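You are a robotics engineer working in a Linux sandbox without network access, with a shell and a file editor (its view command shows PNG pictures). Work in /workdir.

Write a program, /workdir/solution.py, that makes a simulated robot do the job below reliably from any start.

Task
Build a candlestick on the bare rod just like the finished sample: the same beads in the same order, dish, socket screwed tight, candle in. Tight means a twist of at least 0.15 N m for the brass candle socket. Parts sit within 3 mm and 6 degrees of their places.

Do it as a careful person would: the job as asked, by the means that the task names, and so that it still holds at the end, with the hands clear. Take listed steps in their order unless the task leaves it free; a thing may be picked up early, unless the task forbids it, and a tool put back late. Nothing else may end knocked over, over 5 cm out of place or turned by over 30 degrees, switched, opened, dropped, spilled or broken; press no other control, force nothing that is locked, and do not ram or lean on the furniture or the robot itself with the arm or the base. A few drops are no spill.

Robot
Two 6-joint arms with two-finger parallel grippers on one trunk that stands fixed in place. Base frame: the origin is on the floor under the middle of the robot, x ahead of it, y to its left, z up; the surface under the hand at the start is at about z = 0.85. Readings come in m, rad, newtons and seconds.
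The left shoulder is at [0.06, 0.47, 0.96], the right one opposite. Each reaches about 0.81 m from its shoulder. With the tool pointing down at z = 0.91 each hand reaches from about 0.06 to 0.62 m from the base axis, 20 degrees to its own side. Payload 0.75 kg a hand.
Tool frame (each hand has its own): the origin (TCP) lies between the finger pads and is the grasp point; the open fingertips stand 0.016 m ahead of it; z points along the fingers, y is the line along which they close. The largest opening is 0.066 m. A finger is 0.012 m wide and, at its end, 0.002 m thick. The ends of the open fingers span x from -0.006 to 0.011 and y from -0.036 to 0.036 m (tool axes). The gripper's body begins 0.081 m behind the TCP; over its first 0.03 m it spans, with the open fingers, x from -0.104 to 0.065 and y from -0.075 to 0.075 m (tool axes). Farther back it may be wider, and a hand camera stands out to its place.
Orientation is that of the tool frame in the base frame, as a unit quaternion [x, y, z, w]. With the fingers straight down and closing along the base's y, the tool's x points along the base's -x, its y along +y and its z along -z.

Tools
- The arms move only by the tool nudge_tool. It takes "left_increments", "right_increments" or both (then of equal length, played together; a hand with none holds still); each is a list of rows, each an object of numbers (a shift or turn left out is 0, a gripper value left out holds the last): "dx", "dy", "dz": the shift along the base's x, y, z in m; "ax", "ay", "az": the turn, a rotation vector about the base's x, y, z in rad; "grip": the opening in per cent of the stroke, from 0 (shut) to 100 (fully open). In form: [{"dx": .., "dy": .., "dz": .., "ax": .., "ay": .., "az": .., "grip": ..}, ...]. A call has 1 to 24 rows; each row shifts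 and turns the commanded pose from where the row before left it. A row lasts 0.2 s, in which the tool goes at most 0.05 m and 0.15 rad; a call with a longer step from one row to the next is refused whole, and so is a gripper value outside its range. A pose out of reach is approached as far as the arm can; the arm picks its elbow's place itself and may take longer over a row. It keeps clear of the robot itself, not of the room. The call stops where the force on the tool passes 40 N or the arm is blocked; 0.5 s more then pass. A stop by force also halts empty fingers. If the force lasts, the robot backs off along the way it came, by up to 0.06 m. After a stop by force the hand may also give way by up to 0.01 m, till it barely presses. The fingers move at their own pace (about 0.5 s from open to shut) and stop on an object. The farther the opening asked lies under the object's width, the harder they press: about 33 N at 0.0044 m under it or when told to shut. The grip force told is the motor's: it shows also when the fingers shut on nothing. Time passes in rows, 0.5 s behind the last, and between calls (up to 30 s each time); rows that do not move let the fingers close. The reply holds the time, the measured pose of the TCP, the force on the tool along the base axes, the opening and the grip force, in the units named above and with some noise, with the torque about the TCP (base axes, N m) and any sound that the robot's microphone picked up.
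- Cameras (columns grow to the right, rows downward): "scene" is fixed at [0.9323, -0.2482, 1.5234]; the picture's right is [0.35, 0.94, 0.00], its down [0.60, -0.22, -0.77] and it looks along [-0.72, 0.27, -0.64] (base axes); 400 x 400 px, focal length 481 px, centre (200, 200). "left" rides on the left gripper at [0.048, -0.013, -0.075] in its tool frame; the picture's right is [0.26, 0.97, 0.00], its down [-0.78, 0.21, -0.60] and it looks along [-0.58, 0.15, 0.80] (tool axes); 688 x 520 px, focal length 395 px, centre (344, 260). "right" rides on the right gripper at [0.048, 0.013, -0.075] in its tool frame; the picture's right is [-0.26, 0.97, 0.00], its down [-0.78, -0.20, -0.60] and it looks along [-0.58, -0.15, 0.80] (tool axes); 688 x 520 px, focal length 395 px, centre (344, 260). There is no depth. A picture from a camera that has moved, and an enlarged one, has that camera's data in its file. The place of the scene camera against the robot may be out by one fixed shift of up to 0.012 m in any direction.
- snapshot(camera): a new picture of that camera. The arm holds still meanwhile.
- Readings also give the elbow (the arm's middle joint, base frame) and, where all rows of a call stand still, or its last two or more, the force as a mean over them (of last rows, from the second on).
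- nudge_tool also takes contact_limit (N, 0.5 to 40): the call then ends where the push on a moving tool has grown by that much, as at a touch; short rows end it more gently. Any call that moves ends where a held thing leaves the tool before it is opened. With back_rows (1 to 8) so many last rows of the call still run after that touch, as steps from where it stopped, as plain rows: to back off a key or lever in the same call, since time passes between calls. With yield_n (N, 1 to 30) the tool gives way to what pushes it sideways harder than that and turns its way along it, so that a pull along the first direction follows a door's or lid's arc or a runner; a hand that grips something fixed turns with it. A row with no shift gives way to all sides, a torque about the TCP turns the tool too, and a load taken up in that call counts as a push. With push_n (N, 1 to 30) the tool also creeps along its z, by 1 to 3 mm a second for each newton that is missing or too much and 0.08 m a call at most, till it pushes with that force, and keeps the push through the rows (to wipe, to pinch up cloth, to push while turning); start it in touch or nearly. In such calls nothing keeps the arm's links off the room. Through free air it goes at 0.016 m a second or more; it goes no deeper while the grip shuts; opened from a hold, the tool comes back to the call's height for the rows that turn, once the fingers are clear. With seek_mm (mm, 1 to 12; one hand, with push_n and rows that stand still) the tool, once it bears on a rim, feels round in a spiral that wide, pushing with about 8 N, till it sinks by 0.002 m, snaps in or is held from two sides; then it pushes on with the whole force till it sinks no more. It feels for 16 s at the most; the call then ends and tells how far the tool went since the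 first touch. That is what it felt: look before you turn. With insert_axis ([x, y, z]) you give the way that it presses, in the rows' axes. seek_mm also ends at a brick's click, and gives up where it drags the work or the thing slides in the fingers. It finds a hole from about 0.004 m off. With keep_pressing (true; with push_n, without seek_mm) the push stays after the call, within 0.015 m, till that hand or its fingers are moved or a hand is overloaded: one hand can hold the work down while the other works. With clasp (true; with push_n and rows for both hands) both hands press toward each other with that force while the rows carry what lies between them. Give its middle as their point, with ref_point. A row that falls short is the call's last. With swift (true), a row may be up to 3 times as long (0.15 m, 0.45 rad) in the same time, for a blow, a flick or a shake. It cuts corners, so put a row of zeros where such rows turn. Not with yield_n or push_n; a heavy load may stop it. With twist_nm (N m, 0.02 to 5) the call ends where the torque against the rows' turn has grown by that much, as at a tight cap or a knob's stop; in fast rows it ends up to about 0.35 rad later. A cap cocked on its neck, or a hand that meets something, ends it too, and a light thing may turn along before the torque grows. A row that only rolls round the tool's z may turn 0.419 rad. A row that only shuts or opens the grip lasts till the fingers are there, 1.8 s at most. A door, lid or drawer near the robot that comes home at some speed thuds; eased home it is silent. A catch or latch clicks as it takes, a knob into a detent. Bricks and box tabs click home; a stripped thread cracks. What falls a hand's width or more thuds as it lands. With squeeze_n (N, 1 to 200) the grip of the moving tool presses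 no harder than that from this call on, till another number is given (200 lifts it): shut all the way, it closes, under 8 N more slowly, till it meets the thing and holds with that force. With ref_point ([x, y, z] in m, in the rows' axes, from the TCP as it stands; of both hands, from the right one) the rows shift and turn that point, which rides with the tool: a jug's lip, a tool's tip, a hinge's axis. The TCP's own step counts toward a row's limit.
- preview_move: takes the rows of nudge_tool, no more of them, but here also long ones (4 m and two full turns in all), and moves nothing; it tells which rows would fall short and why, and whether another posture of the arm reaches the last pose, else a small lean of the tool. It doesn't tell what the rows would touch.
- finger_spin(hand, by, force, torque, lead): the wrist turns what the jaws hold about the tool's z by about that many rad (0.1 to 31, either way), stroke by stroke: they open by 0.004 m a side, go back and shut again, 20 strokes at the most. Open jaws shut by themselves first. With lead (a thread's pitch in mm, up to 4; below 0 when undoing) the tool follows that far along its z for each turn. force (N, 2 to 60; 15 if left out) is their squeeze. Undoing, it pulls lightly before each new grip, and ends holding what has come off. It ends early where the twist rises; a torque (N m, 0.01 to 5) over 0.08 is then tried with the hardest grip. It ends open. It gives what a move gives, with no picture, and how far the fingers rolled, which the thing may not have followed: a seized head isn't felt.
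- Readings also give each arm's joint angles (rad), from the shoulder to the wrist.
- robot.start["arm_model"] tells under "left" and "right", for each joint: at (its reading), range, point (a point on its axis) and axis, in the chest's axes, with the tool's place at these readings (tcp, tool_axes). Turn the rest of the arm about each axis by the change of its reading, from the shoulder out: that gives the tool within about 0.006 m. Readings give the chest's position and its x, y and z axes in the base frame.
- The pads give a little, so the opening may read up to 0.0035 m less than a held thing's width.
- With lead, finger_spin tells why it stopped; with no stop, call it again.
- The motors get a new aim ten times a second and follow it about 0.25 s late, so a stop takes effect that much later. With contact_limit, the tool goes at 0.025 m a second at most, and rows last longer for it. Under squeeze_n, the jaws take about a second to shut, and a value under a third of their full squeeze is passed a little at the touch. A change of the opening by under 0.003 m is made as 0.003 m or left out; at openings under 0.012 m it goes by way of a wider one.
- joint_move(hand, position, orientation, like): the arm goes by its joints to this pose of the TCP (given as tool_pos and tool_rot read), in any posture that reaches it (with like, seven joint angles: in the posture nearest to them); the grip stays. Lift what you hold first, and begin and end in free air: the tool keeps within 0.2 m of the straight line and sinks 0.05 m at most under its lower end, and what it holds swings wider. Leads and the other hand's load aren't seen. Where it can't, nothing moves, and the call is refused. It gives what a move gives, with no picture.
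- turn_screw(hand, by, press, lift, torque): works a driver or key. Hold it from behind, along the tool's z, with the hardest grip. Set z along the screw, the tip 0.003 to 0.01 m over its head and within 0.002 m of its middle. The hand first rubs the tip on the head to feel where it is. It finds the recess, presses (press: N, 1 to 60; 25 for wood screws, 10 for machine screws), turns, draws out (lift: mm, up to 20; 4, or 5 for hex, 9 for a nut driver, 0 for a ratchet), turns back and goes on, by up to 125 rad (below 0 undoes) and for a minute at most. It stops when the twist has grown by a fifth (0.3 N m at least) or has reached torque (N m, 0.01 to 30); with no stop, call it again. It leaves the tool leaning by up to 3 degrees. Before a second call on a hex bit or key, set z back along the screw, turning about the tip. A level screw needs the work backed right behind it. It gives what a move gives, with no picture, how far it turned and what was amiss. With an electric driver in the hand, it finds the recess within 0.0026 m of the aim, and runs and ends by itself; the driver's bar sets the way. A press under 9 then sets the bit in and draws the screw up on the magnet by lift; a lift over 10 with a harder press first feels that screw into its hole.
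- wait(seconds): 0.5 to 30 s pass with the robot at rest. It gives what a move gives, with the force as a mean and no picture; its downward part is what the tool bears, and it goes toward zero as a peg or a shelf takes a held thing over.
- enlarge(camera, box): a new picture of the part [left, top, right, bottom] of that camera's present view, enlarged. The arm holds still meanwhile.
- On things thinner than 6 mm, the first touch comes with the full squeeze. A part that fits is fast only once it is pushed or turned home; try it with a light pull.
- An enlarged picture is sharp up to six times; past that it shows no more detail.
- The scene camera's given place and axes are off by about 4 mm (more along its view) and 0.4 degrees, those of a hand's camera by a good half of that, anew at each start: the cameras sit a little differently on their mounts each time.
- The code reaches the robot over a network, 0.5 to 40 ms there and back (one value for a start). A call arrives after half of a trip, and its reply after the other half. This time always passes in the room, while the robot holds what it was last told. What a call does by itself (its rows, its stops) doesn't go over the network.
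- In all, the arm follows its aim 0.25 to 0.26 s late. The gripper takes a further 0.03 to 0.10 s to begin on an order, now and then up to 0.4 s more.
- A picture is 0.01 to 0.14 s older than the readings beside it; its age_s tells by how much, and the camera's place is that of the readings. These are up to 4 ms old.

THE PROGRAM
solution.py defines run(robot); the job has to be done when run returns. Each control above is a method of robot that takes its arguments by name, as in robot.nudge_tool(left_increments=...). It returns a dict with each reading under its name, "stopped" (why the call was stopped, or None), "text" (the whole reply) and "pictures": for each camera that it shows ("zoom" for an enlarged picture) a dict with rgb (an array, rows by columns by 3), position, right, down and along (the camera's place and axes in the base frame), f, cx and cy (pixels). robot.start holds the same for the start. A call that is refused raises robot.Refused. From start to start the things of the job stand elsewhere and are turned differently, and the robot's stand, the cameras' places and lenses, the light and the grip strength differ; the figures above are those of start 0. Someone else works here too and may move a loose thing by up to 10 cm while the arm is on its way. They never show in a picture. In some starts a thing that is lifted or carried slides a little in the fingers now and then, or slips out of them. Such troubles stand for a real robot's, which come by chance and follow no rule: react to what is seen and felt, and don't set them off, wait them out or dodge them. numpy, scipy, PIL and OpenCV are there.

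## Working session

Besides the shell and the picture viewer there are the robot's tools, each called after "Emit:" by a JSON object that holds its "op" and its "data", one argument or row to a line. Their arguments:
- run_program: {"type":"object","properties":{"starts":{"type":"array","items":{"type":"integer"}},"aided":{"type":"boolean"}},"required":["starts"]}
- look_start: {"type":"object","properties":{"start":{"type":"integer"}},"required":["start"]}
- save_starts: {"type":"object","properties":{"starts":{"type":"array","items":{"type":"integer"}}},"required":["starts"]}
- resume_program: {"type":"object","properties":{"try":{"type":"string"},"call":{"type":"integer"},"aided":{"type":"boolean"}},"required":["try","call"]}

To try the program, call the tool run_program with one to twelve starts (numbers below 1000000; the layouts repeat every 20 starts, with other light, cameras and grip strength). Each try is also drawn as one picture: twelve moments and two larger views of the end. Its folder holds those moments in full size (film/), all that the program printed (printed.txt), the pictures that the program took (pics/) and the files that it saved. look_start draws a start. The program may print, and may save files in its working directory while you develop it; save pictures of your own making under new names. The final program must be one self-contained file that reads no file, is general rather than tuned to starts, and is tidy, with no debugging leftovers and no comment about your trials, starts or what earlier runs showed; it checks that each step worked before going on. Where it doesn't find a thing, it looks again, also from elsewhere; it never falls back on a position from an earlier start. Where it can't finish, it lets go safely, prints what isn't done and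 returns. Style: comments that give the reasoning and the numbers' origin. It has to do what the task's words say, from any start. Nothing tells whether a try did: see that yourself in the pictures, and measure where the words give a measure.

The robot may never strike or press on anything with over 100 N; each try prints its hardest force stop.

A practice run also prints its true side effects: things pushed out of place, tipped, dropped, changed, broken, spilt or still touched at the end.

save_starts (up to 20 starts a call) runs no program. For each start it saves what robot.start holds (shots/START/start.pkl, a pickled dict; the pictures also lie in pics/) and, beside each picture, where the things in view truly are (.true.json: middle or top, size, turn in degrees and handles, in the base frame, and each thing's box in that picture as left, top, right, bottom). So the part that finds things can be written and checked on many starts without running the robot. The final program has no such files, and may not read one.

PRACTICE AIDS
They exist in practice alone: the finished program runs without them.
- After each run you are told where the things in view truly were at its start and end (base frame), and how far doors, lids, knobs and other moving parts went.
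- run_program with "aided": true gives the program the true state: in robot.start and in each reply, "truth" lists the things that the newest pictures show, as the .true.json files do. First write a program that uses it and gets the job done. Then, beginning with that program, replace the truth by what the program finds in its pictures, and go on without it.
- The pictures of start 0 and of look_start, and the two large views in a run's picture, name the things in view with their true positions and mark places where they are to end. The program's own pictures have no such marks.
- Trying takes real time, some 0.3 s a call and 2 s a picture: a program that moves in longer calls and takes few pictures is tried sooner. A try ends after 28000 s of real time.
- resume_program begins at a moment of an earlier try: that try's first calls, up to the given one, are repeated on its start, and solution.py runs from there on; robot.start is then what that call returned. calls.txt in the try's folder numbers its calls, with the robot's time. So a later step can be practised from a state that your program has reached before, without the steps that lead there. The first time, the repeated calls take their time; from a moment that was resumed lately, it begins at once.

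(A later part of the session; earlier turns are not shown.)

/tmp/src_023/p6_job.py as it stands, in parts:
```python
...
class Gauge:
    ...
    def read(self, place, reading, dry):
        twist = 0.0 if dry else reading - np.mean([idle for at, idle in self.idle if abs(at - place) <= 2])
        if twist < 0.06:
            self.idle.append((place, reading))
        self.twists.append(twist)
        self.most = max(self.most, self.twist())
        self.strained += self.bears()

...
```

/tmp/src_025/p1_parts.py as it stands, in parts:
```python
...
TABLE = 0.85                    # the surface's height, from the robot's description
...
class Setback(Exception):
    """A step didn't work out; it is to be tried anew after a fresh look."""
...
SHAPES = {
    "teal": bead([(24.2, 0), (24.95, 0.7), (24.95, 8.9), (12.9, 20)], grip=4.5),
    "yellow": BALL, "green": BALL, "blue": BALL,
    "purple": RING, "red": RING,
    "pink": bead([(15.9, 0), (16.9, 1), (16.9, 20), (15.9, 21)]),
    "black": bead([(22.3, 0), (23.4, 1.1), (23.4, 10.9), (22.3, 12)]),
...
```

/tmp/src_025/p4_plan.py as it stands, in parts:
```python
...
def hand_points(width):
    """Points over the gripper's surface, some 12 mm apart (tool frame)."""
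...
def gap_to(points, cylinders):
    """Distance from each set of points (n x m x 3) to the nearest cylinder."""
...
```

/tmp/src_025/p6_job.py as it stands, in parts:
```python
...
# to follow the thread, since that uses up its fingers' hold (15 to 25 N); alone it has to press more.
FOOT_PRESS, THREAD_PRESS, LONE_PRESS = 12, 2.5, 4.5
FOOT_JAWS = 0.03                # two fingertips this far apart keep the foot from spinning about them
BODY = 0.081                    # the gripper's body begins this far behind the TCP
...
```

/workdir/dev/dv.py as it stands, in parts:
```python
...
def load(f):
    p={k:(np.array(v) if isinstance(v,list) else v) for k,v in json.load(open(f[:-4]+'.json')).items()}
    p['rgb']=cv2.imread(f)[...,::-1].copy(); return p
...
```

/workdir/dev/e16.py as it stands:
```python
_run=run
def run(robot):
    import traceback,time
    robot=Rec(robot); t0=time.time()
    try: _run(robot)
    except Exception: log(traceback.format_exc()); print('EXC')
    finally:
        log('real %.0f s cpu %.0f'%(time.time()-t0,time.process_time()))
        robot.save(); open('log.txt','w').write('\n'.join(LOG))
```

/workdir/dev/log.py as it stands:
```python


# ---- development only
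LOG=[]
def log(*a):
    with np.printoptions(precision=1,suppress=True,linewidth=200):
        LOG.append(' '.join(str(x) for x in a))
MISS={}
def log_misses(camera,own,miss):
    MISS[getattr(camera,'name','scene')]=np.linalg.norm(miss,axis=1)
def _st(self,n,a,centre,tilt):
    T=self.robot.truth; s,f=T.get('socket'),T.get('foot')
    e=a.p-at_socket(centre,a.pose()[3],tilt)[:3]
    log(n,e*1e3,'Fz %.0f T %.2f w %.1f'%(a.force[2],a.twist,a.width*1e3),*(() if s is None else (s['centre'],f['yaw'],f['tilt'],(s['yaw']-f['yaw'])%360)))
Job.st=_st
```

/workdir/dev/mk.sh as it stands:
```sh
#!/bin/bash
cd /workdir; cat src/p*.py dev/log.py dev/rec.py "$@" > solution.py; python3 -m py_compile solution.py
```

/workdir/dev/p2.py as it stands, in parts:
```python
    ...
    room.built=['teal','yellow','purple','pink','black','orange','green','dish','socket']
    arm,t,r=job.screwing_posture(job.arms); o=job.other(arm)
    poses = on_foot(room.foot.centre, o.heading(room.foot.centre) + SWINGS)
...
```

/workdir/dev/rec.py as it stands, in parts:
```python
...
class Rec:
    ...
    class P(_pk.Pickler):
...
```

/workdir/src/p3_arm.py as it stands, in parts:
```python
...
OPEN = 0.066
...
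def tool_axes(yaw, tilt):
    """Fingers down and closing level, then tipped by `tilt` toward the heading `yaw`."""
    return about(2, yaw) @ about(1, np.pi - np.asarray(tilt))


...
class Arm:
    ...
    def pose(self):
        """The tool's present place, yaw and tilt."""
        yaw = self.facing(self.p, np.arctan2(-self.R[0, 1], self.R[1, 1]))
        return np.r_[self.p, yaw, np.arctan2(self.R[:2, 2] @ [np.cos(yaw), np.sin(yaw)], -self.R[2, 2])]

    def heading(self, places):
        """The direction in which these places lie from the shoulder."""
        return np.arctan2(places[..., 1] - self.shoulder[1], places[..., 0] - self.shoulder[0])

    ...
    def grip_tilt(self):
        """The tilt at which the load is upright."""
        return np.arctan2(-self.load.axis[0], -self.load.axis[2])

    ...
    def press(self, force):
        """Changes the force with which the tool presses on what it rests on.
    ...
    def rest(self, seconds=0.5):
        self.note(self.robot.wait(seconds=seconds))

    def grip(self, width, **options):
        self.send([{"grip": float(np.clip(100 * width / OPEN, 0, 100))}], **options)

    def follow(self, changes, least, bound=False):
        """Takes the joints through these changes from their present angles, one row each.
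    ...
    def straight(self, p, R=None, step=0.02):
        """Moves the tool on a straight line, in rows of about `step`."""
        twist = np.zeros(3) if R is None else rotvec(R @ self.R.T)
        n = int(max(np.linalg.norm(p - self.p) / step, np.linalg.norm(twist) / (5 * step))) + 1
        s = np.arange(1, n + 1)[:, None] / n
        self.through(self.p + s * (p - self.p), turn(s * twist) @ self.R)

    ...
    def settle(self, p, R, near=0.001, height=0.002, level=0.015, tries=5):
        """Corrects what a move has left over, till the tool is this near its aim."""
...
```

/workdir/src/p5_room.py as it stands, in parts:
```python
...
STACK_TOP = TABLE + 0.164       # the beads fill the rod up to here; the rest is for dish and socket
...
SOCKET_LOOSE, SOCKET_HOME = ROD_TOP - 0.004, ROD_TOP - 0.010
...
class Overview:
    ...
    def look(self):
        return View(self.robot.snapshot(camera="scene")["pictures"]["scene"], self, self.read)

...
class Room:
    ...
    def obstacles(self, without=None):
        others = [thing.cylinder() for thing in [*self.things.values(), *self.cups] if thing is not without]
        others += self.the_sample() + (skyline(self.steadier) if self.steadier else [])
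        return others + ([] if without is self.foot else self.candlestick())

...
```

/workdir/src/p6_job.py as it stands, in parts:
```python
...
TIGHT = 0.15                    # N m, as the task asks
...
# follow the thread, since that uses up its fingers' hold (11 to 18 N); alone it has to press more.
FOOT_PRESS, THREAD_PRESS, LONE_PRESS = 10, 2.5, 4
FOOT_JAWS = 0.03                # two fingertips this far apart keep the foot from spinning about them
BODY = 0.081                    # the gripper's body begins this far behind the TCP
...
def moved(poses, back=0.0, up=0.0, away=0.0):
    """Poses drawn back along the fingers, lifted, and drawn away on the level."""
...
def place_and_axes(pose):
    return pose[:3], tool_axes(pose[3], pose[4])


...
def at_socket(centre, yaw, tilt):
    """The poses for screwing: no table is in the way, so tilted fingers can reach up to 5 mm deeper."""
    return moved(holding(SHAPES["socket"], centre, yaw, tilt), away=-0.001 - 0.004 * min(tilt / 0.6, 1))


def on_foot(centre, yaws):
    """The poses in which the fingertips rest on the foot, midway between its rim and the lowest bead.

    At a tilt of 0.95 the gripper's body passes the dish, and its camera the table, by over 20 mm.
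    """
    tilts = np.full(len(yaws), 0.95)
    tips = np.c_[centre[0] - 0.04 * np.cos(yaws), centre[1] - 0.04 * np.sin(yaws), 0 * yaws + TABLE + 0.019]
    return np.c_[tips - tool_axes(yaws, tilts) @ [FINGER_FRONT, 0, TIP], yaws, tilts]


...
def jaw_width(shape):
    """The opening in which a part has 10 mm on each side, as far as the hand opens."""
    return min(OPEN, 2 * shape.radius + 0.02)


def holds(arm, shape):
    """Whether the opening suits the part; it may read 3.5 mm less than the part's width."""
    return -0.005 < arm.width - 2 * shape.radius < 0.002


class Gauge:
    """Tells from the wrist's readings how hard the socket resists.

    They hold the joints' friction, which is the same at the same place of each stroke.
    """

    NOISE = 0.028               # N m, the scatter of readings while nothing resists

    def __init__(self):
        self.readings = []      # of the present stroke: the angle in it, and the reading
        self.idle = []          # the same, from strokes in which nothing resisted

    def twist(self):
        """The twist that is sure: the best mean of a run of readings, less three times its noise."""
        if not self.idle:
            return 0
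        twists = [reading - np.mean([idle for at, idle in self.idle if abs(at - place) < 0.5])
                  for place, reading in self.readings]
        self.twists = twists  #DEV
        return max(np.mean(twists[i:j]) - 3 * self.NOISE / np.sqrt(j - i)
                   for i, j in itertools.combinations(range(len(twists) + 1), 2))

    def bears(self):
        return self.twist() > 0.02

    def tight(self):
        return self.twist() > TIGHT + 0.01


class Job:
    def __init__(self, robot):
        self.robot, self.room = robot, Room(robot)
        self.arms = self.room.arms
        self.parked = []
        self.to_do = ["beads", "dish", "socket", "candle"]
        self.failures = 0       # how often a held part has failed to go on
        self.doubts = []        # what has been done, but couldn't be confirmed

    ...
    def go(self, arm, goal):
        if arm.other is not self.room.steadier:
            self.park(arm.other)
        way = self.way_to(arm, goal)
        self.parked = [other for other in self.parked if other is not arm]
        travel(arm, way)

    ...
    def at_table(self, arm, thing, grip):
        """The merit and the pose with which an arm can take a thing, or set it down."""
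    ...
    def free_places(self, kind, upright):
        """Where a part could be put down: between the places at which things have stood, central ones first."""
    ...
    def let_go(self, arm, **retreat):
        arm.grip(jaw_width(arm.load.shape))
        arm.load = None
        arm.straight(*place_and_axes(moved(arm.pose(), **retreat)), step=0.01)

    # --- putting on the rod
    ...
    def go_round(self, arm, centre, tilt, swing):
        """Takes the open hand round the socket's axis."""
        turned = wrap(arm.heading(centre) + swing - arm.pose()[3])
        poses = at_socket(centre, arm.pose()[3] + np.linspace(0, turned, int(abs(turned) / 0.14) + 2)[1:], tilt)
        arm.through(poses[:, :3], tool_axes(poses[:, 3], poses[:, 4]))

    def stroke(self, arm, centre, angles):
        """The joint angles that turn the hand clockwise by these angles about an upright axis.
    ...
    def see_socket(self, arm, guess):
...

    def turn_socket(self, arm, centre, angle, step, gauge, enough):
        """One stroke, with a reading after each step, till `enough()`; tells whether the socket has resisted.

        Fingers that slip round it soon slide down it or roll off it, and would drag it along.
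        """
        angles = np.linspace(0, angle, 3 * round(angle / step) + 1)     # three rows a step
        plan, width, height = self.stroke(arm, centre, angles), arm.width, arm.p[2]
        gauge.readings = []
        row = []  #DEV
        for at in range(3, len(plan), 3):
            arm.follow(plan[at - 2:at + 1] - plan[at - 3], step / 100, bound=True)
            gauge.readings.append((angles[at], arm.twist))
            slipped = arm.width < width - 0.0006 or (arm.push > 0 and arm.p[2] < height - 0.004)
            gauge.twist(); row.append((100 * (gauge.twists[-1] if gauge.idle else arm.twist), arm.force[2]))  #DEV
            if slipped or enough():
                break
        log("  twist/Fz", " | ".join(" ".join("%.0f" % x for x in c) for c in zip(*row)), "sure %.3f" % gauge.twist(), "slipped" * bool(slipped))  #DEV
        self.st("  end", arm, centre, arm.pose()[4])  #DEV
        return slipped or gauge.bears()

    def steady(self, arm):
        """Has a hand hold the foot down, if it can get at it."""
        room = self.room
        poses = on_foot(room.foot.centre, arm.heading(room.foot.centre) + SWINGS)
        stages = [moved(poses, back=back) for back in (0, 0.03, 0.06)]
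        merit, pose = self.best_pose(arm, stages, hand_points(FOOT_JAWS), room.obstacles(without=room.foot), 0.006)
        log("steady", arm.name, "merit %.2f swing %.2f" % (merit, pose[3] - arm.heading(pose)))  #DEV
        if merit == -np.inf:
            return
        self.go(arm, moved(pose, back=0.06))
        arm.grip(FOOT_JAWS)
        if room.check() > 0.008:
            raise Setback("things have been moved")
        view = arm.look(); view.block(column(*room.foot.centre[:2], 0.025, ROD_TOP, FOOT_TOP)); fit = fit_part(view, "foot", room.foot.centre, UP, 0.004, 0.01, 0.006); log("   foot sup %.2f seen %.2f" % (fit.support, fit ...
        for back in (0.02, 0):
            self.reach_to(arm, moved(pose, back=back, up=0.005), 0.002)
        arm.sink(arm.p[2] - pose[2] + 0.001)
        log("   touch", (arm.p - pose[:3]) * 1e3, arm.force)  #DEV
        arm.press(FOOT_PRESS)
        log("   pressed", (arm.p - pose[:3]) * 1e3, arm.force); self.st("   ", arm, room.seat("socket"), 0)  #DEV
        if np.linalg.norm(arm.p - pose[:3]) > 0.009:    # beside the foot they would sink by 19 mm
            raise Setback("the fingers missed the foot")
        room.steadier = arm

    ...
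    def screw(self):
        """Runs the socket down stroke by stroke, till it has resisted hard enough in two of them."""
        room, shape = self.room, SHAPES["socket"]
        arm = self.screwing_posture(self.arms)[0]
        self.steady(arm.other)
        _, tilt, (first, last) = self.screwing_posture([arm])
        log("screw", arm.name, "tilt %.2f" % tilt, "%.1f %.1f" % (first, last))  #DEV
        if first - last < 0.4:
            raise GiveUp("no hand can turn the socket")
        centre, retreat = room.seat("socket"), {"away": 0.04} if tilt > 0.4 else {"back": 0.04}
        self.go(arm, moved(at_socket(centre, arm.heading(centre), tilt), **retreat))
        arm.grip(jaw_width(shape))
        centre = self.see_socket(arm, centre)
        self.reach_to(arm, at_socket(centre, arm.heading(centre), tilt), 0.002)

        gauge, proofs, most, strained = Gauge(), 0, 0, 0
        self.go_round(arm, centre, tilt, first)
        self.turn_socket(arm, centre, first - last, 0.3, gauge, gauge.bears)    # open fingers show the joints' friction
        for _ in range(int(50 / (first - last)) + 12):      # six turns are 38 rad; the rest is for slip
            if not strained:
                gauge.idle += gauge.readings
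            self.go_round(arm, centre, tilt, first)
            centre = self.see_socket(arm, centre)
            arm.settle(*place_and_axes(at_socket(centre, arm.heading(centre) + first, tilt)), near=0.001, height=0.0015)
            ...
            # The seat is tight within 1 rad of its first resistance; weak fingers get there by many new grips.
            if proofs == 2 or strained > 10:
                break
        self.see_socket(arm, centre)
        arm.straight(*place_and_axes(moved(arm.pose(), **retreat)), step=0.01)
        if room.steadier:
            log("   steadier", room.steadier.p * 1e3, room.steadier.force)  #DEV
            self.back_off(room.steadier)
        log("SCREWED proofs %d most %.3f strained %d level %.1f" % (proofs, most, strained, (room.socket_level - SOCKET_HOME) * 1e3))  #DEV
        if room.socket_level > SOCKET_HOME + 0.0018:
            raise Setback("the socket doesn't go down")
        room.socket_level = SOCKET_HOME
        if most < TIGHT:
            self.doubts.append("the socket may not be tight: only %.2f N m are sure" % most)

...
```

```bash
cd /workdir; grep -h -E "^   (pressed|steadier|touch)" runs/026_*/log.txt | cut -c1-100; python3 - <<'E'
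p='src/p6_job.py'; s=open(p).read()
def rep(a,b):
    global s
    assert s.count(a)==1,(a,s.count(a)); s=s.replace(a,b)
def between(a,b,new):
    global s
    i=s.index(a); j=s.index(b,i); s=s[:i]+new+s[j:]
rep("= 10, 2.5, 4\n","= 12, 2.5, 4\n")
rep("FOOT_JAWS = 0.03                #","FOOT_JAWS = 0.05                #")
rep("centre[0] - 0.04 * np.cos(yaws), centre[1] - 0.04 * np.sin(yaws)","centre[0] - 0.035 * np.cos(yaws), centre[1] - 0.035 * np.sin(yaws)")
rep("and its camera the table, by over 20 mm.","and its camera the table, by over 15 mm.")
between('    def turn_socket','    def steady','''    def turn_socket(self, arm, centre, angle, step, gauge, enough=np.inf):
        """One stroke, with a reading after each step, till the twist is `enough`; tells whether it came to bear.

        Fingers that slip round the socket soon roll off it, and would drag it along.
        """
        angles = np.linspace(0, angle, 3 * round(angle / step) + 1)     # three rows a step
        plan, width = self.stroke(arm, centre, angles), arm.width
        gauge.readings = []
        row = []  #DEV
        for at in range(3, len(plan), 3):
            arm.follow(plan[at - 2:at + 1] - plan[at - 3], step / 100, bound=True)
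            gauge.readings.append((angles[at], arm.twist))
            slipping = arm.width < width - 0.0006       # the reading moves in steps of up to 0.4 mm
            gauge.twist(); row.append((100 * (gauge.twists[-1] if gauge.idle else arm.twist), arm.force[2]))  #DEV
            if slipping or gauge.twist() > enough:
                break
        log("  twist/Fz", " | ".join(" ".join("%.0f" % x for x in c) for c in zip(*row)), "sure %.3f" % gauge.twist(), "slipping" * bool(slipping))  #DEV
        self.st("  end", arm, centre, arm.pose()[4])  #DEV
        return slipping or gauge.twist() > gauge.BEARING

    def tighten(self, arm, centre, tilt, first, last):
        """Turns stroke by stroke till two of them prove the socket tight; returns its place, and the surest twist."""
        room, shape, gauge = self.room, SHAPES["socket"], Gauge()
        self.go_round(arm, centre, tilt, first)
        self.turn_socket(arm, centre, first - last, 0.3, gauge)     # open fingers show the joints' own friction
        twists = []             # of the strokes since it began to bear
        for _ in range(int(50 / (first - last)) + 12):              # six turns are 38 rad; the rest is for slip
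            if not twists:
                gauge.idle += gauge.readings
            self.go_round(arm, centre, tilt, first)
            centre = self.see_socket(arm, centre)
            low = room.socket_level < SOCKET_HOME + 0.0018          # the camera's height is good to about 1 mm
            arm.settle(*place_and_axes(at_socket(centre, arm.heading(centre) + first, tilt)), near=0.001, height=0.0015)
            arm.grip(0, squeeze_n=200)
            if not holds(arm, shape):
                raise Setback("the fingers missed the socket")
            in_hand = arm.R.T @ (centre - arm.p)
            if not (twists and room.steadier):
                arm.press(THREAD_PRESS if room.steadier else LONE_PRESS)
            if twists:          # short, slow strokes with many readings, and all of the fingers' hold for the twist
                bears = self.turn_socket(arm, centre, min(0.5, first - last), 0.04, gauge, gauge.PROOF)
            else:
                bears = self.turn_socket(arm, centre, first - last, 0.3, gauge, gauge.BEARING if low else np.inf) and low
            centre = np.r_[(arm.p + arm.R @ in_hand)[:2], centre[2]]
            if arm.push:
                arm.press(0)
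            arm.grip(jaw_width(shape))
            twists = twists + [gauge.twist()] if bears else []
            # It is tight 0.5 rad after it begins to bear; weak fingers slip, and need several grips for that.
            if sum(twist > gauge.PROOF for twist in twists) == 2 or len(twists) > 9:
                return centre, max(twists)
        raise Setback("the socket doesn't come to bear")

''')
between('        gauge, proofs, most, strained','        arm.straight(*place_and_axes(moved(arm.pose(), **retreat)), step=0.01)\n        if room.st','''        centre, twist = self.tighten(arm, centre, tilt, first, last)
        self.see_socket(arm, centre)
''')
rep("0.002)\n\n        centre, twist","0.002)\n        centre, twist")
rep('''        log("SCREWED proofs %d most %.3f strained %d level %.1f" % (proofs, most, strained, (room.socket_level - SOCKET_HOME) * 1e3))  #DEV''','''        log("SCREWED %.3f level %.1f" % (twist, (room.socket_level - SOCKET_HOME) * 1e3))  #DEV''')
rep('''        if most < TIGHT:
            self.doubts.append("the socket may not be tight: only %.2f N m are sure" % most)''','''        if twist < TIGHT:
            self.doubts.append("the socket is as tight as the fingers can turn it, but only %.2f N m are sure" % twist)''')
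rep('''"""Runs the socket down stroke by stroke, till it has resisted hard enough in two of them."""''','''"""One hand holds the foot while the other screws the socket home."""''')
between('    def bears(self):','class Job','\n')
rep('''    NOISE = 0.028               # N m, the scatter of readings while nothing resists
''','''    NOISE = 0.028               # N m, the scatter of readings while nothing resists
    BEARING, PROOF = 0.02, TIGHT + 0.01     # the friction itself is known to about 0.01 N m
''')
open(p,'w').write(s)
E
sed -i 's/job.other(arm)/arm.other/' dev/p2.py; dev/mk.sh dev/e16.py; python3 dev/p2.py 2>&1 | cut -c1-200
```

```text
   touch [1.4 1.5 1.5] [-1.7 -4.4  2.9]
   pressed [1.6 1.4 1.3] [ 0.3  0.3 20.9]
   steadier [295.2  48.6 887.2] [ 0.3  0.3 20.9]
   touch [-1.1  0.1  0.9] [-1.1  4.6  2.6]
   pressed [-0.8  0.1  0.5] [-0.1 -0.2 20.8]
   steadier [295.5  -1.  886.4] [-0.1 -0.2 20.8]
   touch [1.  0.9 0.2] [-1.8  6.1  4.1]
   pressed [1.3 0.6 0.1] [ 0.1  4.5 19.3]
   steadier [310.3 -15.2 886. ] [ 0.1  4.5 19.3]
   touch [ 1.1 -0.8  2.5] [-3.   5.5  3.1]
   pressed [ 0.9 -0.9  2. ] [-0.8 -0.4 18.1]
   steadier [350.8  -1.7 887.8] [-0.8 -0.4 18.1]
   touch [ 0.6 -0.7  1.8] [-1.2  3.5  4.4]
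   pressed [ 0.3 -0.4  1.4] [ 0.2 -0.2 20.7]
   steadier [351.2  -8.6 887.3] [ 0.2 -0.2 20.7]
   touch [1.1 0.3 2.2] [-2.5  6.   3.7]
   pressed [1.1 0.4 2. ] [-0.1  2.8 17.2]
   steadier [404.3 -62.2 887.8] [-0.1  2.8 17.2]
   touch [0.7 0.2 1.3] [-1.8  6.7  2.1]
   pressed [0.7 0.  0.8] [-1.4  6.5 20.8]
   steadier [275.3  -8.4 886.6] [-1.4  6.5 20.8]
      [31. 29. 27. 25. 24. 23. 22. 22. 24. 26. 28. 30. 33. 37. 42.]
0 left 0.30 [ 1.2 -1.2] -> 0.30 [ 1.2 -1.2] steady 1.37 swing -0.64 [ 1.4   0.55  1.7  -1.34  0.75  1.95] 3 2 2 3 [] 0.2s
      [36. 32. 29. 27. 25. 23. 22. 22. 21. 22. 24. 26. 27. 30. 35.]
1 left 0.00 [ 1.4 -1.4] -> 0.00 [ 1.4 -1.4] steady 1.37 swing -0.64 [ 1.43  0.63  1.56 -1.29  0.75  1.86] 3 2 3 3 [] 0.3s
      [31. 28. 27. 25. 24. 23. 22. 22. 24. 27. 28. 30. 34. 37. 42.]
2 left 0.30 [ 1.4 -1.4] -> 0.30 [ 1.4 -1.4] steady 1.37 swing -0.64 [ 1.39  0.59  1.64 -1.32  0.75  1.91] 3 2 3 3 [] 0.3s
      [34. 35. 35. 34. 32. 30. 28. 26. 24. 22. 22. 23. 25. 26. 28.]
3 right 0.45 [ 1.1 -1.1] -> 0.45 [ 1.1 -1.1] steady 1.37 swing 0.64 [-1.24  0.81  1.24  1.16  0.76 -1.65] 3 3 4 3 [] 0.4s
      [33. 29. 27. 26. 23. 22. 21. 22. 22. 24. 26. 27. 29. 33. 37.]
4 right 0.00 [ 1.4 -1.4] -> 0.00 [ 1.4 -1.4] steady 1.37 swing 0.65 [-1.46  0.54  1.73  1.35  0.76 -1.97] 3 2 3 3 [] 0.2s
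      [21. 21. 21. 21. 23. 25. 26. 26. 23. 22. 22. 24. 26. 27. 29.]
5 right 0.60 [ 1.1 -1.1] -> 0.60 [ 1.1 -1.1] steady 1.37 swing 0.64 [-1.3   0.6   1.62  1.31  0.75 -1.9 ] 3 3 3 3 [] 0.2s
      [28. 26. 25. 23. 22. 23. 25. 26. 26. 24. 21. 21. 21. 21. 21.]
6 left 0.60 [ 1.3 -1.3] -> 0.60 [ 1.3 -1.3] steady 1.37 swing -0.64 [ 1.25  0.81  1.24 -1.15  0.76  1.64] 3 3 3 3 [] 0.2s
      [21. 21. 21. 21. 22. 24. 26. 26. 23. 22. 22. 24. 26. 27. 29.]
7 right 0.60 [ 1.3 -1.3] -> 0.60 [ 1.3 -1.3] steady 1.37 swing 0.64 [-1.3   0.68  1.49  1.26  0.75 -1.81] 3 3 4 3 [] 0.4s
      [21. 21. 21. 21. 22. 25. 26. 26. 23. 22. 22. 24. 26. 27. 29.]
8 right 0.60 [ 1.2 -1.2] -> 0.60 [ 1.2 -1.2] steady 1.37 swing 0.64 [-1.3   0.65  1.54  1.28  0.75 -1.85] 3 3 4 3 [] 0.2s
      [26. 27. 29. 33. 37. 41. 37. 33. 30. 27. 26. 24. 22. 22. 22.]
9 left 0.00 [ 1.4 -1.4] -> 0.00 [ 1.4 -1.4] steady 1.37 swing 0.64 [ 0.84  0.67  1.5   1.27  0.75 -1.82] 3 2 3 3 [] 0.2s
      [34. 31. 28. 27. 25. 23. 23. 22. 22. 23. 26. 27. 29. 32. 37.]
10 left 0.15 [ 1.4 -1.4] -> 0.15 [ 1.4 -1.4] steady 1.37 swing -0.65 [ 1.46  0.53  1.74 -1.35  0.76  1.97] 3 2 3 3 [] 0.3s
      [34. 30. 28. 26. 24. 22. 22. 22. 22. 23. 26. 26. 29. 32. 36.]
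11 left 0.00 [ 1.4 -1.4] -> 0.00 [ 1.4 -1.4] steady 1.37 swing -0.64 [ 1.38  0.66  1.52 -1.27  0.75  1.83] 3 2 3 3 [] 0.2s
      [41. 36. 33. 29. 27. 26. 24. 22. 22. 23. 24. 26. 28. 29. 32.]
12 right 0.30 [ 1.3 -1.3] -> 0.30 [ 1.3 -1.3] steady 1.37 swing 0.65 [-1.42  0.54  1.72  1.34  0.76 -1.96] 3 2 3 3 [] 0.3s
      [33. 30. 27. 26. 24. 22. 21. 22. 22. 23. 26. 27. 29. 33. 37.]
13 right 0.00 [ 1.4 -1.4] -> 0.00 [ 1.4 -1.4] steady 1.37 swing 0.64 [-1.46  0.61  1.6   1.3   0.75 -1.88] 3 2 3 3 [] 0.2s
      [27. 30. 33. 38. 41. 37. 33. 29. 27. 26. 23. 22. 22. 21. 22.]
14 left 0.00 [ 1.4 -1.4] -> 0.00 [ 1.4 -1.4] steady 1.37 swing 0.64 [ 0.74  0.73  1.4   1.22  0.75 -1.75] 3 2 3 3 [] 0.2s
      [38. 34. 30. 28. 26. 24. 22. 22. 23. 23. 24. 27. 28. 30. 33.]
15 right 0.15 [ 1.4 -1.4] -> 0.15 [ 1.4 -1.4] steady 1.37 swing 0.64 [-1.41  0.58  1.65  1.32  0.75 -1.92] 3 2 3 3 [] 0.2s
      [35. 35. 34. 32. 30. 28. 26. 24. 22. 22. 23. 25. 26. 28. 29.]
16 right 0.45 [ 1.2 -1.2] -> 0.45 [ 1.2 -1.2] steady 1.37 swing 0.64 [-1.35  0.6   1.63  1.31  0.75 -1.9 ] 3 3 4 3 [] 0.2s
      [33. 29. 27. 26. 24. 22. 22. 21. 22. 23. 26. 27. 29. 33. 35.]
17 left 0.00 [ 1.4 -1.4] -> 0.00 [ 1.4 -1.4] steady 1.37 swing -0.64 [ 1.36  0.74  1.36 -1.21  0.75  1.73] 3 2 3 3 [] 0.2s
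      [21. 21. 21. 21. 23. 25. 26. 26. 23. 22. 22. 24. 26. 27. 29.]
18 right 0.60 [ 1.2 -1.2] -> 0.60 [ 1.2 -1.2] steady 1.37 swing 0.64 [-1.31  0.61  1.61  1.31  0.75 -1.89] 3 3 4 3 [] 0.2s
      [41. 37. 33. 30. 27. 26. 24. 22. 22. 23. 24. 26. 27. 29. 31.]
19 right 0.30 [ 1.4 -1.4] -> 0.30 [ 1.4 -1.4] steady 1.37 swing 0.64 [-1.4   0.57  1.67  1.33  0.75 -1.93] 3 2 3 3 [] 0.2s
```

```bash
cd /workdir; cat src/p4_plan.py; cat dev/p2.py
```

```text
# ----------------------------------------------------------------------------------------
# Keeping clear: the room is a list of upright cylinders (x, y, radius, top), the hand a
# cloud of points, the arm's links a row of balls. A pose is (x, y, z, yaw, tilt).
# ----------------------------------------------------------------------------------------

LINK_RADIUS = 0.045


def hand_points(width):
    """Points over the gripper's surface, some 12 mm apart (tool frame)."""
    points = [grid(np.linspace(-0.036, 0.036, 6), np.linspace(-0.075, 0.075, 11), (-0.081, -0.11)),     # rail
              grid((-0.104, -0.084, -0.064), (-0.025, 0, 0.025), (-0.081, -0.11, -0.14)),               # block
              grid((0.042, 0.065), (-0.025, 0, 0.025), (-0.068, -0.095))]                               # camera
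    for body in finger_bodies(width)[::2]:
        for s in (0, 0.15, 0.3, 0.5, 0.75, 1, 1.25):
            corners = body[:4] + s * (body[4:] - body[:4])
            points += [corners, (corners[:2] + corners[2:]) / 2]
    for body in finger_bodies(width)[1::2]:
        points.append(body[4:])
    return np.vstack(points)


def cloud_of(arm, width=None):
    """The hand's points with those of its load."""
    points = hand_points(arm.width if width is None else width)
    return points if arm.load is None else np.vstack([points, arm.load.points()])


def gap_to(points, cylinders):
    """Distance from each set of points (n x m x 3) to the nearest cylinder."""
    if not len(cylinders):
        return np.full(len(points), 1.0)
    x, y, radius, top = np.array(cylinders, np.float32).T
    points = points.astype(np.float32)[..., None]
    beside = np.hypot(points[..., 0, :] - x, points[..., 1, :] - y) - radius
    above = points[..., 2, :] - top
    gap = np.hypot(np.maximum(beside, 0), np.maximum(above, 0)) + np.minimum(np.maximum(beside, above), 0)
    return gap.min(axis=(1, 2))


def reach_margin(arm, poses):
    """How much reach each pose leaves (m; below 0 there is none), a joint's last 0.1 rad as 0.01 m."""
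    poses = np.atleast_2d(poses)
    q, stretch = arm.joints_for(poses[:, :3], tool_axes(poses[:, 3], poses[:, 4]))
    room = np.minimum(q - arm.limits[:, 0], arm.limits[:, 1] - q)[:, [0, 1, 3, 4, 5]].min(axis=1)
    # The wrist must not come near straight, where its two rolls whirl round.
    return np.min([stretch, 0.1 * room + 0.002, 0.1 * (q[:, 4] - 0.3)], axis=0)


def link_balls(arm, q):
    """The middles of the balls that cover forearm and wrist, for each set of joint angles."""
    elbow, wrist, tcp = (point[:, None] for point in arm.chain(q)[:3])
    s = np.linspace(0, 1, 7)[:, None]
    return np.concatenate([elbow + s * (wrist - elbow), wrist + s[1:3] * 1.2 * (tcp - wrist)], axis=1)


def clearance(arm, poses, cloud, cylinders):
    """The least distance from hand, load and arm to the things on the table, for each pose."""
    poses = np.atleast_2d(poses)
    R = tool_axes(poses[:, 3], poses[:, 4])
    return np.minimum(gap_to(poses[:, None, :3] + cloud @ np.swapaxes(R, 1, 2), cylinders),
                      gap_to(link_balls(arm, arm.joints_for(poses[:, :3], R)[0]), cylinders) - LINK_RADIUS)


def skyline(arm):
    """The upper side of an arm with a tilted hand, as cylinders for the other arm to keep clear of."""
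    points = hand_points(arm.width)
    return ([(x, y, 0.008, z) for x, y, z in arm.p + points[points[:, 0] < -0.03] @ arm.R.T]
            + [(x, y, LINK_RADIUS, z + LINK_RADIUS) for x, y, z in link_balls(arm, arm.q[None])[0]])


def between(corners, step):
    """Poses along the legs between corners, the first left out; a radian counts as 0.25 m."""
    poses = []
    for a, b in zip(corners[:-1], corners[1:]):
        n = int(max(np.linalg.norm((b - a)[:3]), 0.25 * np.linalg.norm((b - a)[3:])) / step) + 1
        poses.append(a + np.arange(1, n + 1)[:, None] / n * (b - a))
    return np.vstack(poses)


def find_way(arm, start, goal, cloud, cylinders, floor):
    """The corners of a way that rises to `floor`, crosses and comes down, clear of all things; or None."""
    ends = np.array([start, goal])
    end_gaps = clearance(arm, ends, cloud, cylinders)
    end_reach = reach_margin(arm, ends).min()
    random = np.random.default_rng(0)

    def room_on(corners):
        poses = between(corners, 0.012)
        if reach_margin(arm, poses).min() < min(0.008, end_reach - 0.002):
            return 0
        # An end may lie near a thing; from there the room only has to grow with the distance.
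        away = np.linalg.norm(poses[:, None, :3] - ends[:, :3], axis=2)
        funnel = (end_gaps - 0.002 + 0.2 * np.maximum(away - 0.012, 0)).min(axis=1)
        gaps = clearance(arm, poses, cloud, cylinders)
        return gaps[gaps < funnel].min(initial=1)

    def roomiest(ways):
        """The shortest with 25 mm of room, which covers what the arm trails and sags; 8 mm at least."""
        best, most = None, 0.008
        for way in sorted(ways, key=lambda way: np.linalg.norm(np.diff(way, axis=0) * [1, 1, 1, 0.1, 0.1], axis=1).sum() + 0.02 * len(way)):
            room = room_on(way)
            if room > most:
                best, most = way, room + 0.001
            if room > 0.025:
                break
        return best

    def raised(pose, z, back=0.0):
        return np.r_[pose[:2] + back * unit((arm.shoulder - pose[:3])[:2]), max(z, pose[2]), pose[3:]]

    def way_up(end):
        if end[2] >= floor:
            return [end]
        ways = [[end, raised(end, floor, back)] for back in (0, 0.04, 0.08)]
        for _ in range(150):
            aside = end + random.normal(size=5) * [0.04, 0.04, 0, 0.2, 0.1] + random.uniform(0, 0.06) * np.eye(5)[2]
            ways.append([end, aside, raised(aside, floor, random.choice([0, 0.05]))])
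        return roomiest(ways)

    if np.linalg.norm(goal[:3] - start[:3]) < 0.08 and room_on(ends) > 0.025:
        return [start, goal]
    up, down = way_up(start), way_up(goal)
    if up is None or down is None:
        return None
    a, b = up[-1], down[-1]
    ways = [[a, b]] + [[a, raised(a, z, back), raised(b, z, back), b] for z in floor + np.arange(4) * 0.04 for back in (0, 0.06)]
    for _ in range(200):
        via = raised((a + b) / 2 + random.normal(size=5) * [0.09, 0.12, 0.06, 0.4, 0.15], floor)
        ways += [[a, via, b], [a, raised(a, via[2], 0.04), via, raised(b, via[2], 0.04), b]]
    over = roomiest(ways)
    return over and up[:-1] + over + down[-2::-1]


def travel(arm, way):
    """Goes along a way at 0.12 m/s, slower into each corner so that the lagging arm doesn't cut it."""
    poses = []
    for a, b in zip(way[:-1], way[1:]):
        leg = between([a, b], 0.024)
        last = leg[-2] if len(leg) > 1 else a
        if np.abs(b - a).max() > 1e-6:
            poses += [leg[:-1], last + np.array([[0.55], [0.87], [1]]) * (b - last)]
    if poses:
        poses = np.vstack(poses)
        arm.through(poses[:, :3], tool_axes(poses[:, 3], poses[:, 4]))


exec(open('/workdir/dev/fake.py').read())
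exec(open('/workdir/dev/l1.py').read().split('if __name__')[0])
def setp(arm,p,w):
    arm.p,arm.R=place_and_axes(p); arm.width=w; arm.q=arm.joints_for(arm.p,arm.R)[0]
for s in range(20):
    T,cups=layout(s); job=Job(Fake(s)); room=job.room; t0=time.time(); LOG.clear()
    for k,t in T.items():
        c=np.array(t['centre'])
        if k in('foot','sample'): setattr(room,k,Thing('foot',np.r_[c[:2],TABLE+.012]))
        elif k in('candle','blue','red','block'): room.things[k]=Thing(k,c)
    room.cups=[Thing('cup',c['centre']) for c in cups]
    room.built=['teal','yellow','purple','pink','black','orange','green','dish','socket']
    arm,t,r=job.screwing_posture(job.arms); o=arm.other
    poses = on_foot(room.foot.centre, o.heading(room.foot.centre) + SWINGS)
    stages = [moved(poses, back=back) for back in (0, 0.03, 0.06)]
    merit, pose = job.best_pose(o, stages, hand_points(FOOT_JAWS), room.obstacles(without=room.foot), 0.006)
    setp(o,PARK[o.name],.066); w=job.way_to(o,moved(pose,back=.06))
    setp(o,pose,.03); room.steadier=o
    _,t2,r2=job.screwing_posture([arm]); c=room.seat('socket')
    sw=np.arange(-1.4,1.45,.2); print('     ',(clearance(arm,at_socket(c,arm.heading(c)+sw,t2),hand_points(.048),skyline(o))*1e3).round())
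    setp(arm,PARK[arm.name],.05); w2=job.way_to(arm,moved(at_socket(c,arm.heading(c),t2),**({"away": 0.04} if t2 > 0.4 else {"back": 0.04})))
    setp(arm,moved(at_socket(c,arm.heading(c)+r2[1],t2),**({"away": 0.04} if t2 > 0.4 else {"back": 0.04})),.05); w3=job.way_to(arm,PARK[arm.name])
    room.steadier=None; setp(o,moved(pose,back=.05),.05); w4=job.way_to(o,PARK[o.name])
    print(s,arm.name,'%.2f'%t,np.array(r),'-> %.2f'%t2,np.array(r2),'steady %.2f swing %.2f'%(merit,pose[3]-o.heading(pose)),o.q,len(w),len(w2),len(w3),len(w4),LOG,'%.1fs'%(time.time()-t0))
```

```bash
cd /workdir; cat > dev/e18.py <<'E'
_mount=Job.mount; DROPPED=set()
def _m(self,arm):
    kind=arm.load.kind
    if kind in DROPPED or kind=='teal': return _mount(self,arm)
    DROPPED.add(kind); rng=np.random.default_rng(int(self.room.foot.centre[0]*1e4)+len(DROPPED))
    grip=arm.grip_tilt()
    opts=[(*self.at_table(arm,pl,grip),pl) for pl in self.free_places(kind,True)]
    opts=[o for o in opts if o[0]>-np.inf and gap_to(o[2].centre[None,None]*[1,1,0]+[0,0,TABLE+.005],self.room.obstacles())[0]>.05] or [o for o in opts if o[0]>-np.inf]
    _,pose,pl=opts[rng.integers(len(opts))]
    pose=moved(pose,up=.04); self.go(arm,pose)
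    pose[4]-=.9; pose[2]-=.015
    arm.straight(*place_and_axes(pose)); arm.grip(OPEN); arm.rest(3)
    arm.look(); log('DROP',kind,self.robot.truth[kind])
    raise Setback('dropped')
Job.mount=_m
Job.screw=lambda self: None
_ro=Job.read_order
Job.read_order=lambda self,foot: ['teal','yellow','pink','green']
_put=Job.put_on
def _p(self,kind):
    if kind=='dish': return
    return _put(self,kind)
_p.__name__='put_on'; Job.put_on=_p
E
dev/mk.sh dev/e18.py dev/e16.py; cat > /tmp/c.py <<'E'
exec(open('/workdir/dev/fake.py').read())
c=np.array([.35,0,0]); pose=on_foot(c,np.array([0.]))[0]; P=pose[:3]+hand_points(FOOT_JAWS)@tool_axes(pose[3],pose[4]).T
for cyl in [(.35,0,.025,STACK_TOP),(.35,0,.028,STACK_TOP+.009)]:
    print(gap_to(P[None],[cyl]), gap_to(P[P[:,2]>TABLE+.06][None],[cyl]))
print(np.sort(P[:,2]-TABLE)[:30].round(3))
E
python3 /tmp/c.py
```

```text
[0.01] [0.02]
[0.01] [0.02]
[0.02 0.02 0.02 0.02 0.02 0.02 0.02 0.02 0.02 0.02 0.02 0.02 0.02 0.02 0.02 0.02 0.02 0.02 0.02 0.03 0.03 0.03 0.03 0.03 0.03 0.03 0.03 0.03 0.03 0.03]
```

Emit:
{"op": "run_program", "data": {
  "starts": [0,5,9,13],
  "aided": true
}}

```text
start 0: the program ran to its end; ended at 539 s after 448 calls; force stops 0; side effects: none; picture: runs/027_start0/film.png
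truly, at the start (base frame, m): candlestick foot middle [0.35, 0.022, 0.939], turned -86.0 degrees; teal cone bead middle [0.351, -0.186, 0.86], turned -40.0 degrees; yellow ball bead middle [0.26, 0.008, 0.863], turned 159.0 degrees; purple ring bead middle [0.457, -0.054, 0.857], turned -79.0 degrees; pink drum bead middle [0.312, 0.238, 0.861], turned -4.0 degrees; black disc bead middle [0.275, -0.088, 0.856], turned -93.0 degrees; orange spindle bead middle [0.323, 0.142, 0.86], turned -43.0 degrees; green ball bead middle [0.275, -0.231, 0.863], turned -159.0 degrees; grey drip dish middle [0.441, 0.135, 0.855], turned -88.0 degrees; cream candle middle [0.27, -0.177, 0.89], turned 46.0 degrees; brass candle socket middle [0.375, -0.306, 0.865], turned 119.0 degrees; finished sample candlestick middle [0.405, 0.256, 0.98], turned -83.0 degrees; blue ball bead middle [0.356, -0.08, 0.863], turned -90.0 degrees; clean paper cup middle [0.54, 0.285, 0.892], turned -95.0 degrees; candle block middle [0.438, -0.17, 0.862], turned -90.0 degrees; clean paper cup middle [0.55, 0.19, 0.892], turned -40.0 degrees
truly, at the end (base frame, m): candlestick foot middle [0.361, 0.028, 0.939], turned -86.0 degrees; teal cone bead middle [0.36, 0.027, 0.884], turned -68.0 degrees; yellow ball bead middle [0.361, 0.028, 0.907], turned 156.0 degrees; purple ring bead middle [0.457, -0.054, 0.857], turned -79.0 degrees; pink drum bead middle [0.36, 0.028, 0.93], turned -44.0 degrees; black disc bead middle [0.275, -0.088, 0.856], turned -93.0 degrees; orange spindle bead middle [0.323, 0.142, 0.86], turned -43.0 degrees; green ball bead middle [0.361, 0.027, 1.043], turned 180.0 degrees; grey drip dish middle [0.441, 0.135, 0.855], turned -88.0 degrees; cream candle middle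 [0.27, -0.177, 0.89], turned 46.0 degrees; brass candle socket middle [0.375, -0.306, 0.865], turned 119.0 degrees; finished sample candlestick middle [0.405, 0.256, 0.98], turned -83.0 degrees; candle block middle [0.438, -0.17, 0.862], turned -90.0 degrees; clean paper cup middle [0.54, 0.285, 0.892], turned -95.0 degrees; blue ball bead middle [0.356, -0.08, 0.863], turned -90.0 degrees; scale tare button middle [0.544, -0.235, 0.869], slid to -0.0 (shut 0.0, open 0.002)
truly, parts that move: scale tare button slides from 0 (shut) to 2 (open) mm: -0 at the start, -0 to -0 on the way, -0 at the end
Stopped: it isn't where it was. Not done: green bead, dish, socket, candle.

start 5: the program ran to its end; ended at 534 s after 432 calls; force stops 0; side effects: stick sample is still touched; picture: runs/027_start5/film.png
truly, at the start (base frame, m): candlestick foot middle [0.399, -0.013, 0.939], turned -88.0 degrees; teal cone bead middle [0.403, -0.217, 0.86], turned -94.0 degrees; yellow ball bead middle [0.308, 0.111, 0.863], turned 101.0 degrees; purple ring bead middle [0.497, -0.132, 0.857], turned 38.0 degrees; pink drum bead middle [0.322, 0.177, 0.861], turned 158.0 degrees; black disc bead middle [0.321, -0.129, 0.856], turned 95.0 degrees; orange spindle bead middle [0.379, 0.088, 0.86], turned -77.0 degrees; green ball bead middle [0.481, -0.317, 0.863], turned -12.0 degrees; grey drip dish middle [0.475, 0.101, 0.855], turned -102.0 degrees; cream candle middle [0.319, -0.279, 0.89], turned 117.0 degrees; brass candle socket middle [0.382, -0.295, 0.865], turned -65.0 degrees; finished sample candlestick middle [0.422, 0.211, 0.98], turned -81.0 degrees; blue ball bead middle [0.406, -0.13, 0.863], turned -90.0 degrees; candle block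 middle [0.488, -0.22, 0.862], turned -90.0 degrees; red ring bead middle [0.502, -0.02, 0.857], turned -90.0 degrees; clean paper cup middle [0.59, 0.235, 0.892], turned -95.0 degrees
truly, at the end (base frame, m): candlestick foot middle [0.397, -0.013, 0.939], turned -87.0 degrees; teal cone bead middle [0.397, -0.013, 0.884], turned 2.0 degrees; yellow ball bead middle [0.396, -0.014, 0.907], turned 54.0 degrees; purple ring bead middle [0.497, -0.132, 0.857], turned 38.0 degrees; pink drum bead middle [0.396, -0.013, 0.93], turned 153.0 degrees; black disc bead middle [0.321, -0.129, 0.856], turned 95.0 degrees; orange spindle bead middle [0.379, 0.088, 0.86], turned -77.0 degrees; green ball bead middle [0.396, -0.013, 0.954], turned -17.0 degrees; grey drip dish middle [0.475, 0.101, 0.855], turned -102.0 degrees; cream candle middle [0.397, -0.013, 1.076], turned 134.0 degrees; brass candle socket middle [0.397, -0.013, 1.039], turned -102.0 degrees; finished sample candlestick middle [0.282, 0.41, 1.204], turned -94.0 degrees; candle block middle [0.488, -0.22, 0.862], turned -90.0 degrees; blue ball bead middle [0.406, -0.13, 0.863], turned -90.0 degrees
truly, parts that move: scale tare button slides from 0 (shut) to 2 (open) mm: -0 at the start, -0 to -0 on the way, -0 at the end

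start 9: the program ran to its end; ended at 265 s after 205 calls; force stops 0; side effects: none; picture: runs/027_start9/film.png
truly, at the start (base frame, m): candlestick foot middle [0.303, 0.098, 0.939], turned 9.0 degrees; teal cone bead middle [0.36, -0.174, 0.86], turned -18.0 degrees; yellow ball bead middle [0.298, 0.207, 0.863], turned -8.0 degrees; purple ring bead middle [0.421, -0.015, 0.857], turned -65.0 degrees; pink drum bead middle [0.29, 0.326, 0.861], turned 28.0 degrees; black disc bead middle [0.278, -0.003, 0.856], turned -86.0 degrees; orange spindle bead middle [0.361, 0.201, 0.86], turned -97.0 degrees; green ball bead middle [0.278, -0.139, 0.863], turned -131.0 degrees; grey drip dish middle [0.438, 0.2, 0.855], turned -93.0 degrees; cream candle middle [0.277, -0.277, 0.89], turned 55.0 degrees; brass candle socket middle [0.334, -0.105, 0.865], turned -121.0 degrees; finished sample candlestick middle [0.405, 0.301, 0.98], turned -86.0 degrees; steel plate middle [0.583, -0.453, 0.864], turned -90.0 degrees; steel plate middle [0.583, -0.452, 0.86], turned -90.0 degrees; clean paper cup middle [0.54, 0.335, 0.892], turned -95.0 degrees; clean paper cup middle [0.55, 0.24, 0.892], turned -40.0 degrees
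truly, at the end (base frame, m): candlestick foot middle [0.303, 0.098, 0.939], turned 9.0 degrees; teal cone bead middle [0.303, 0.098, 0.884], turned -57.0 degrees; yellow ball bead middle [0.799, 0.022, 0.865], turned -7.0 degrees; purple ring bead middle [0.421, -0.016, 0.857], turned -65.0 degrees; pink drum bead middle [0.29, 0.326, 0.861], turned 28.0 degrees; black disc bead middle [0.278, -0.003, 0.856], turned -86.0 degrees; orange spindle bead middle [0.361, 0.201, 0.86], turned -97.0 degrees; green ball bead middle [0.278, -0.139, 0.863], turned -131.0 degrees; grey drip dish middle [0.438, 0.2, 0.855], turned -93.0 degrees; cream candle middle [0.277, -0.277, 0.89], turned 55.0 degrees; brass candle socket middle [0.334, -0.105, 0.865], turned -121.0 degrees; finished sample candlestick middle [0.405, 0.301, 0.98], turned -86.0 degrees; clean paper cup middle [0.54, 0.335, 0.892], turned -95.0 degrees; clean paper cup middle [0.55, 0.24, 0.892], turned -40.0 degrees; candle block middle [0.438, -0.12, 0.862], turned -90.0 degrees
truly, parts that move: scale tare button slides from 0 (shut) to 2 (open) mm: -0 at the start, -0 to -0 on the way, -0 at the end
Stopped: the yellow bead can't be found. Not done: yellow bead, pink bead, green bead, dish, socket, candle.

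start 13: the program ran to its end; ended at 697 s after 558 calls; force stops 0; side effects: none; picture: runs/027_start13/film.png
truly, at the start (base frame, m): candlestick foot middle [0.318, -0.067, 0.939], turned -21.0 degrees; teal cone bead middle [0.291, -0.279, 0.86], turned -17.0 degrees; yellow ball bead middle [0.304, 0.15, 0.863], turned 85.0 degrees; purple ring bead middle [0.444, -0.139, 0.857], turned -80.0 degrees; pink drum bead middle [0.282, 0.061, 0.861], turned 72.0 degrees; black disc bead middle [0.269, -0.18, 0.856], turned -85.0 degrees; orange spindle bead middle [0.352, 0.042, 0.86], turned -88.0 degrees; green ball bead middle [0.414, -0.363, 0.863], turned 61.0 degrees; grey drip dish middle [0.444, 0.014, 0.855], turned -88.0 degrees; cream candle middle [0.256, -0.374, 0.89], turned -108.0 degrees; brass candle socket middle [0.378, -0.297, 0.865], turned 139.0 degrees; blue ball bead middle [0.356, -0.18, 0.863], turned -90.0 degrees; finished sample candlestick middle [0.416, 0.147, 0.98], turned -79.0 degrees; candle block middle [0.438, -0.27, 0.862], turned -90.0 degrees; red ring bead middle [0.452, -0.07, 0.857], turned -90.0 degrees; clean paper cup middle [0.55, -0.1, 0.892], turned -80.0 degrees
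truly, at the end (base frame, m): candlestick foot middle [0.317, -0.066, 0.939], turned -21.0 degrees; teal cone bead middle [0.317, -0.066, 0.884], turned 72.0 degrees; yellow ball bead middle [0.318, -0.066, 0.907], turned -88.0 degrees; purple ring bead middle [0.447, -0.141, 0.857], turned -79.0 degrees; pink drum bead middle [0.318, -0.066, 0.93], turned 56.0 degrees; black disc bead middle [0.269, -0.18, 0.856], turned -85.0 degrees; orange spindle bead middle [0.352, 0.042, 0.86], turned -88.0 degrees; green ball bead middle [0.317, -0.066, 0.954], turned 103.0 degrees; grey drip dish middle [0.444, 0.014, 0.855], turned -88.0 degrees; cream candle middle [0.318, -0.067, 1.076], turned 151.0 degrees; brass candle socket middle [0.317, -0.066, 1.039], turned 59.0 degrees; blue ball bead middle [0.356, -0.18, 0.863], turned -90.0 degrees; candle block middle [0.438, -0.27, 0.862], turned -90.0 degrees; finished sample candlestick middle [0.416, 0.147, 0.98], turned -79.0 degrees; scale tare button middle [0.544, -0.335, 0.869], slid to -0.0 (shut 0.0, open 0.002)
truly, parts that move: scale tare button slides from 0 (shut) to 2 (open) mm: -0 at the start, -0 to -0 on the way, -0 at the end
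```

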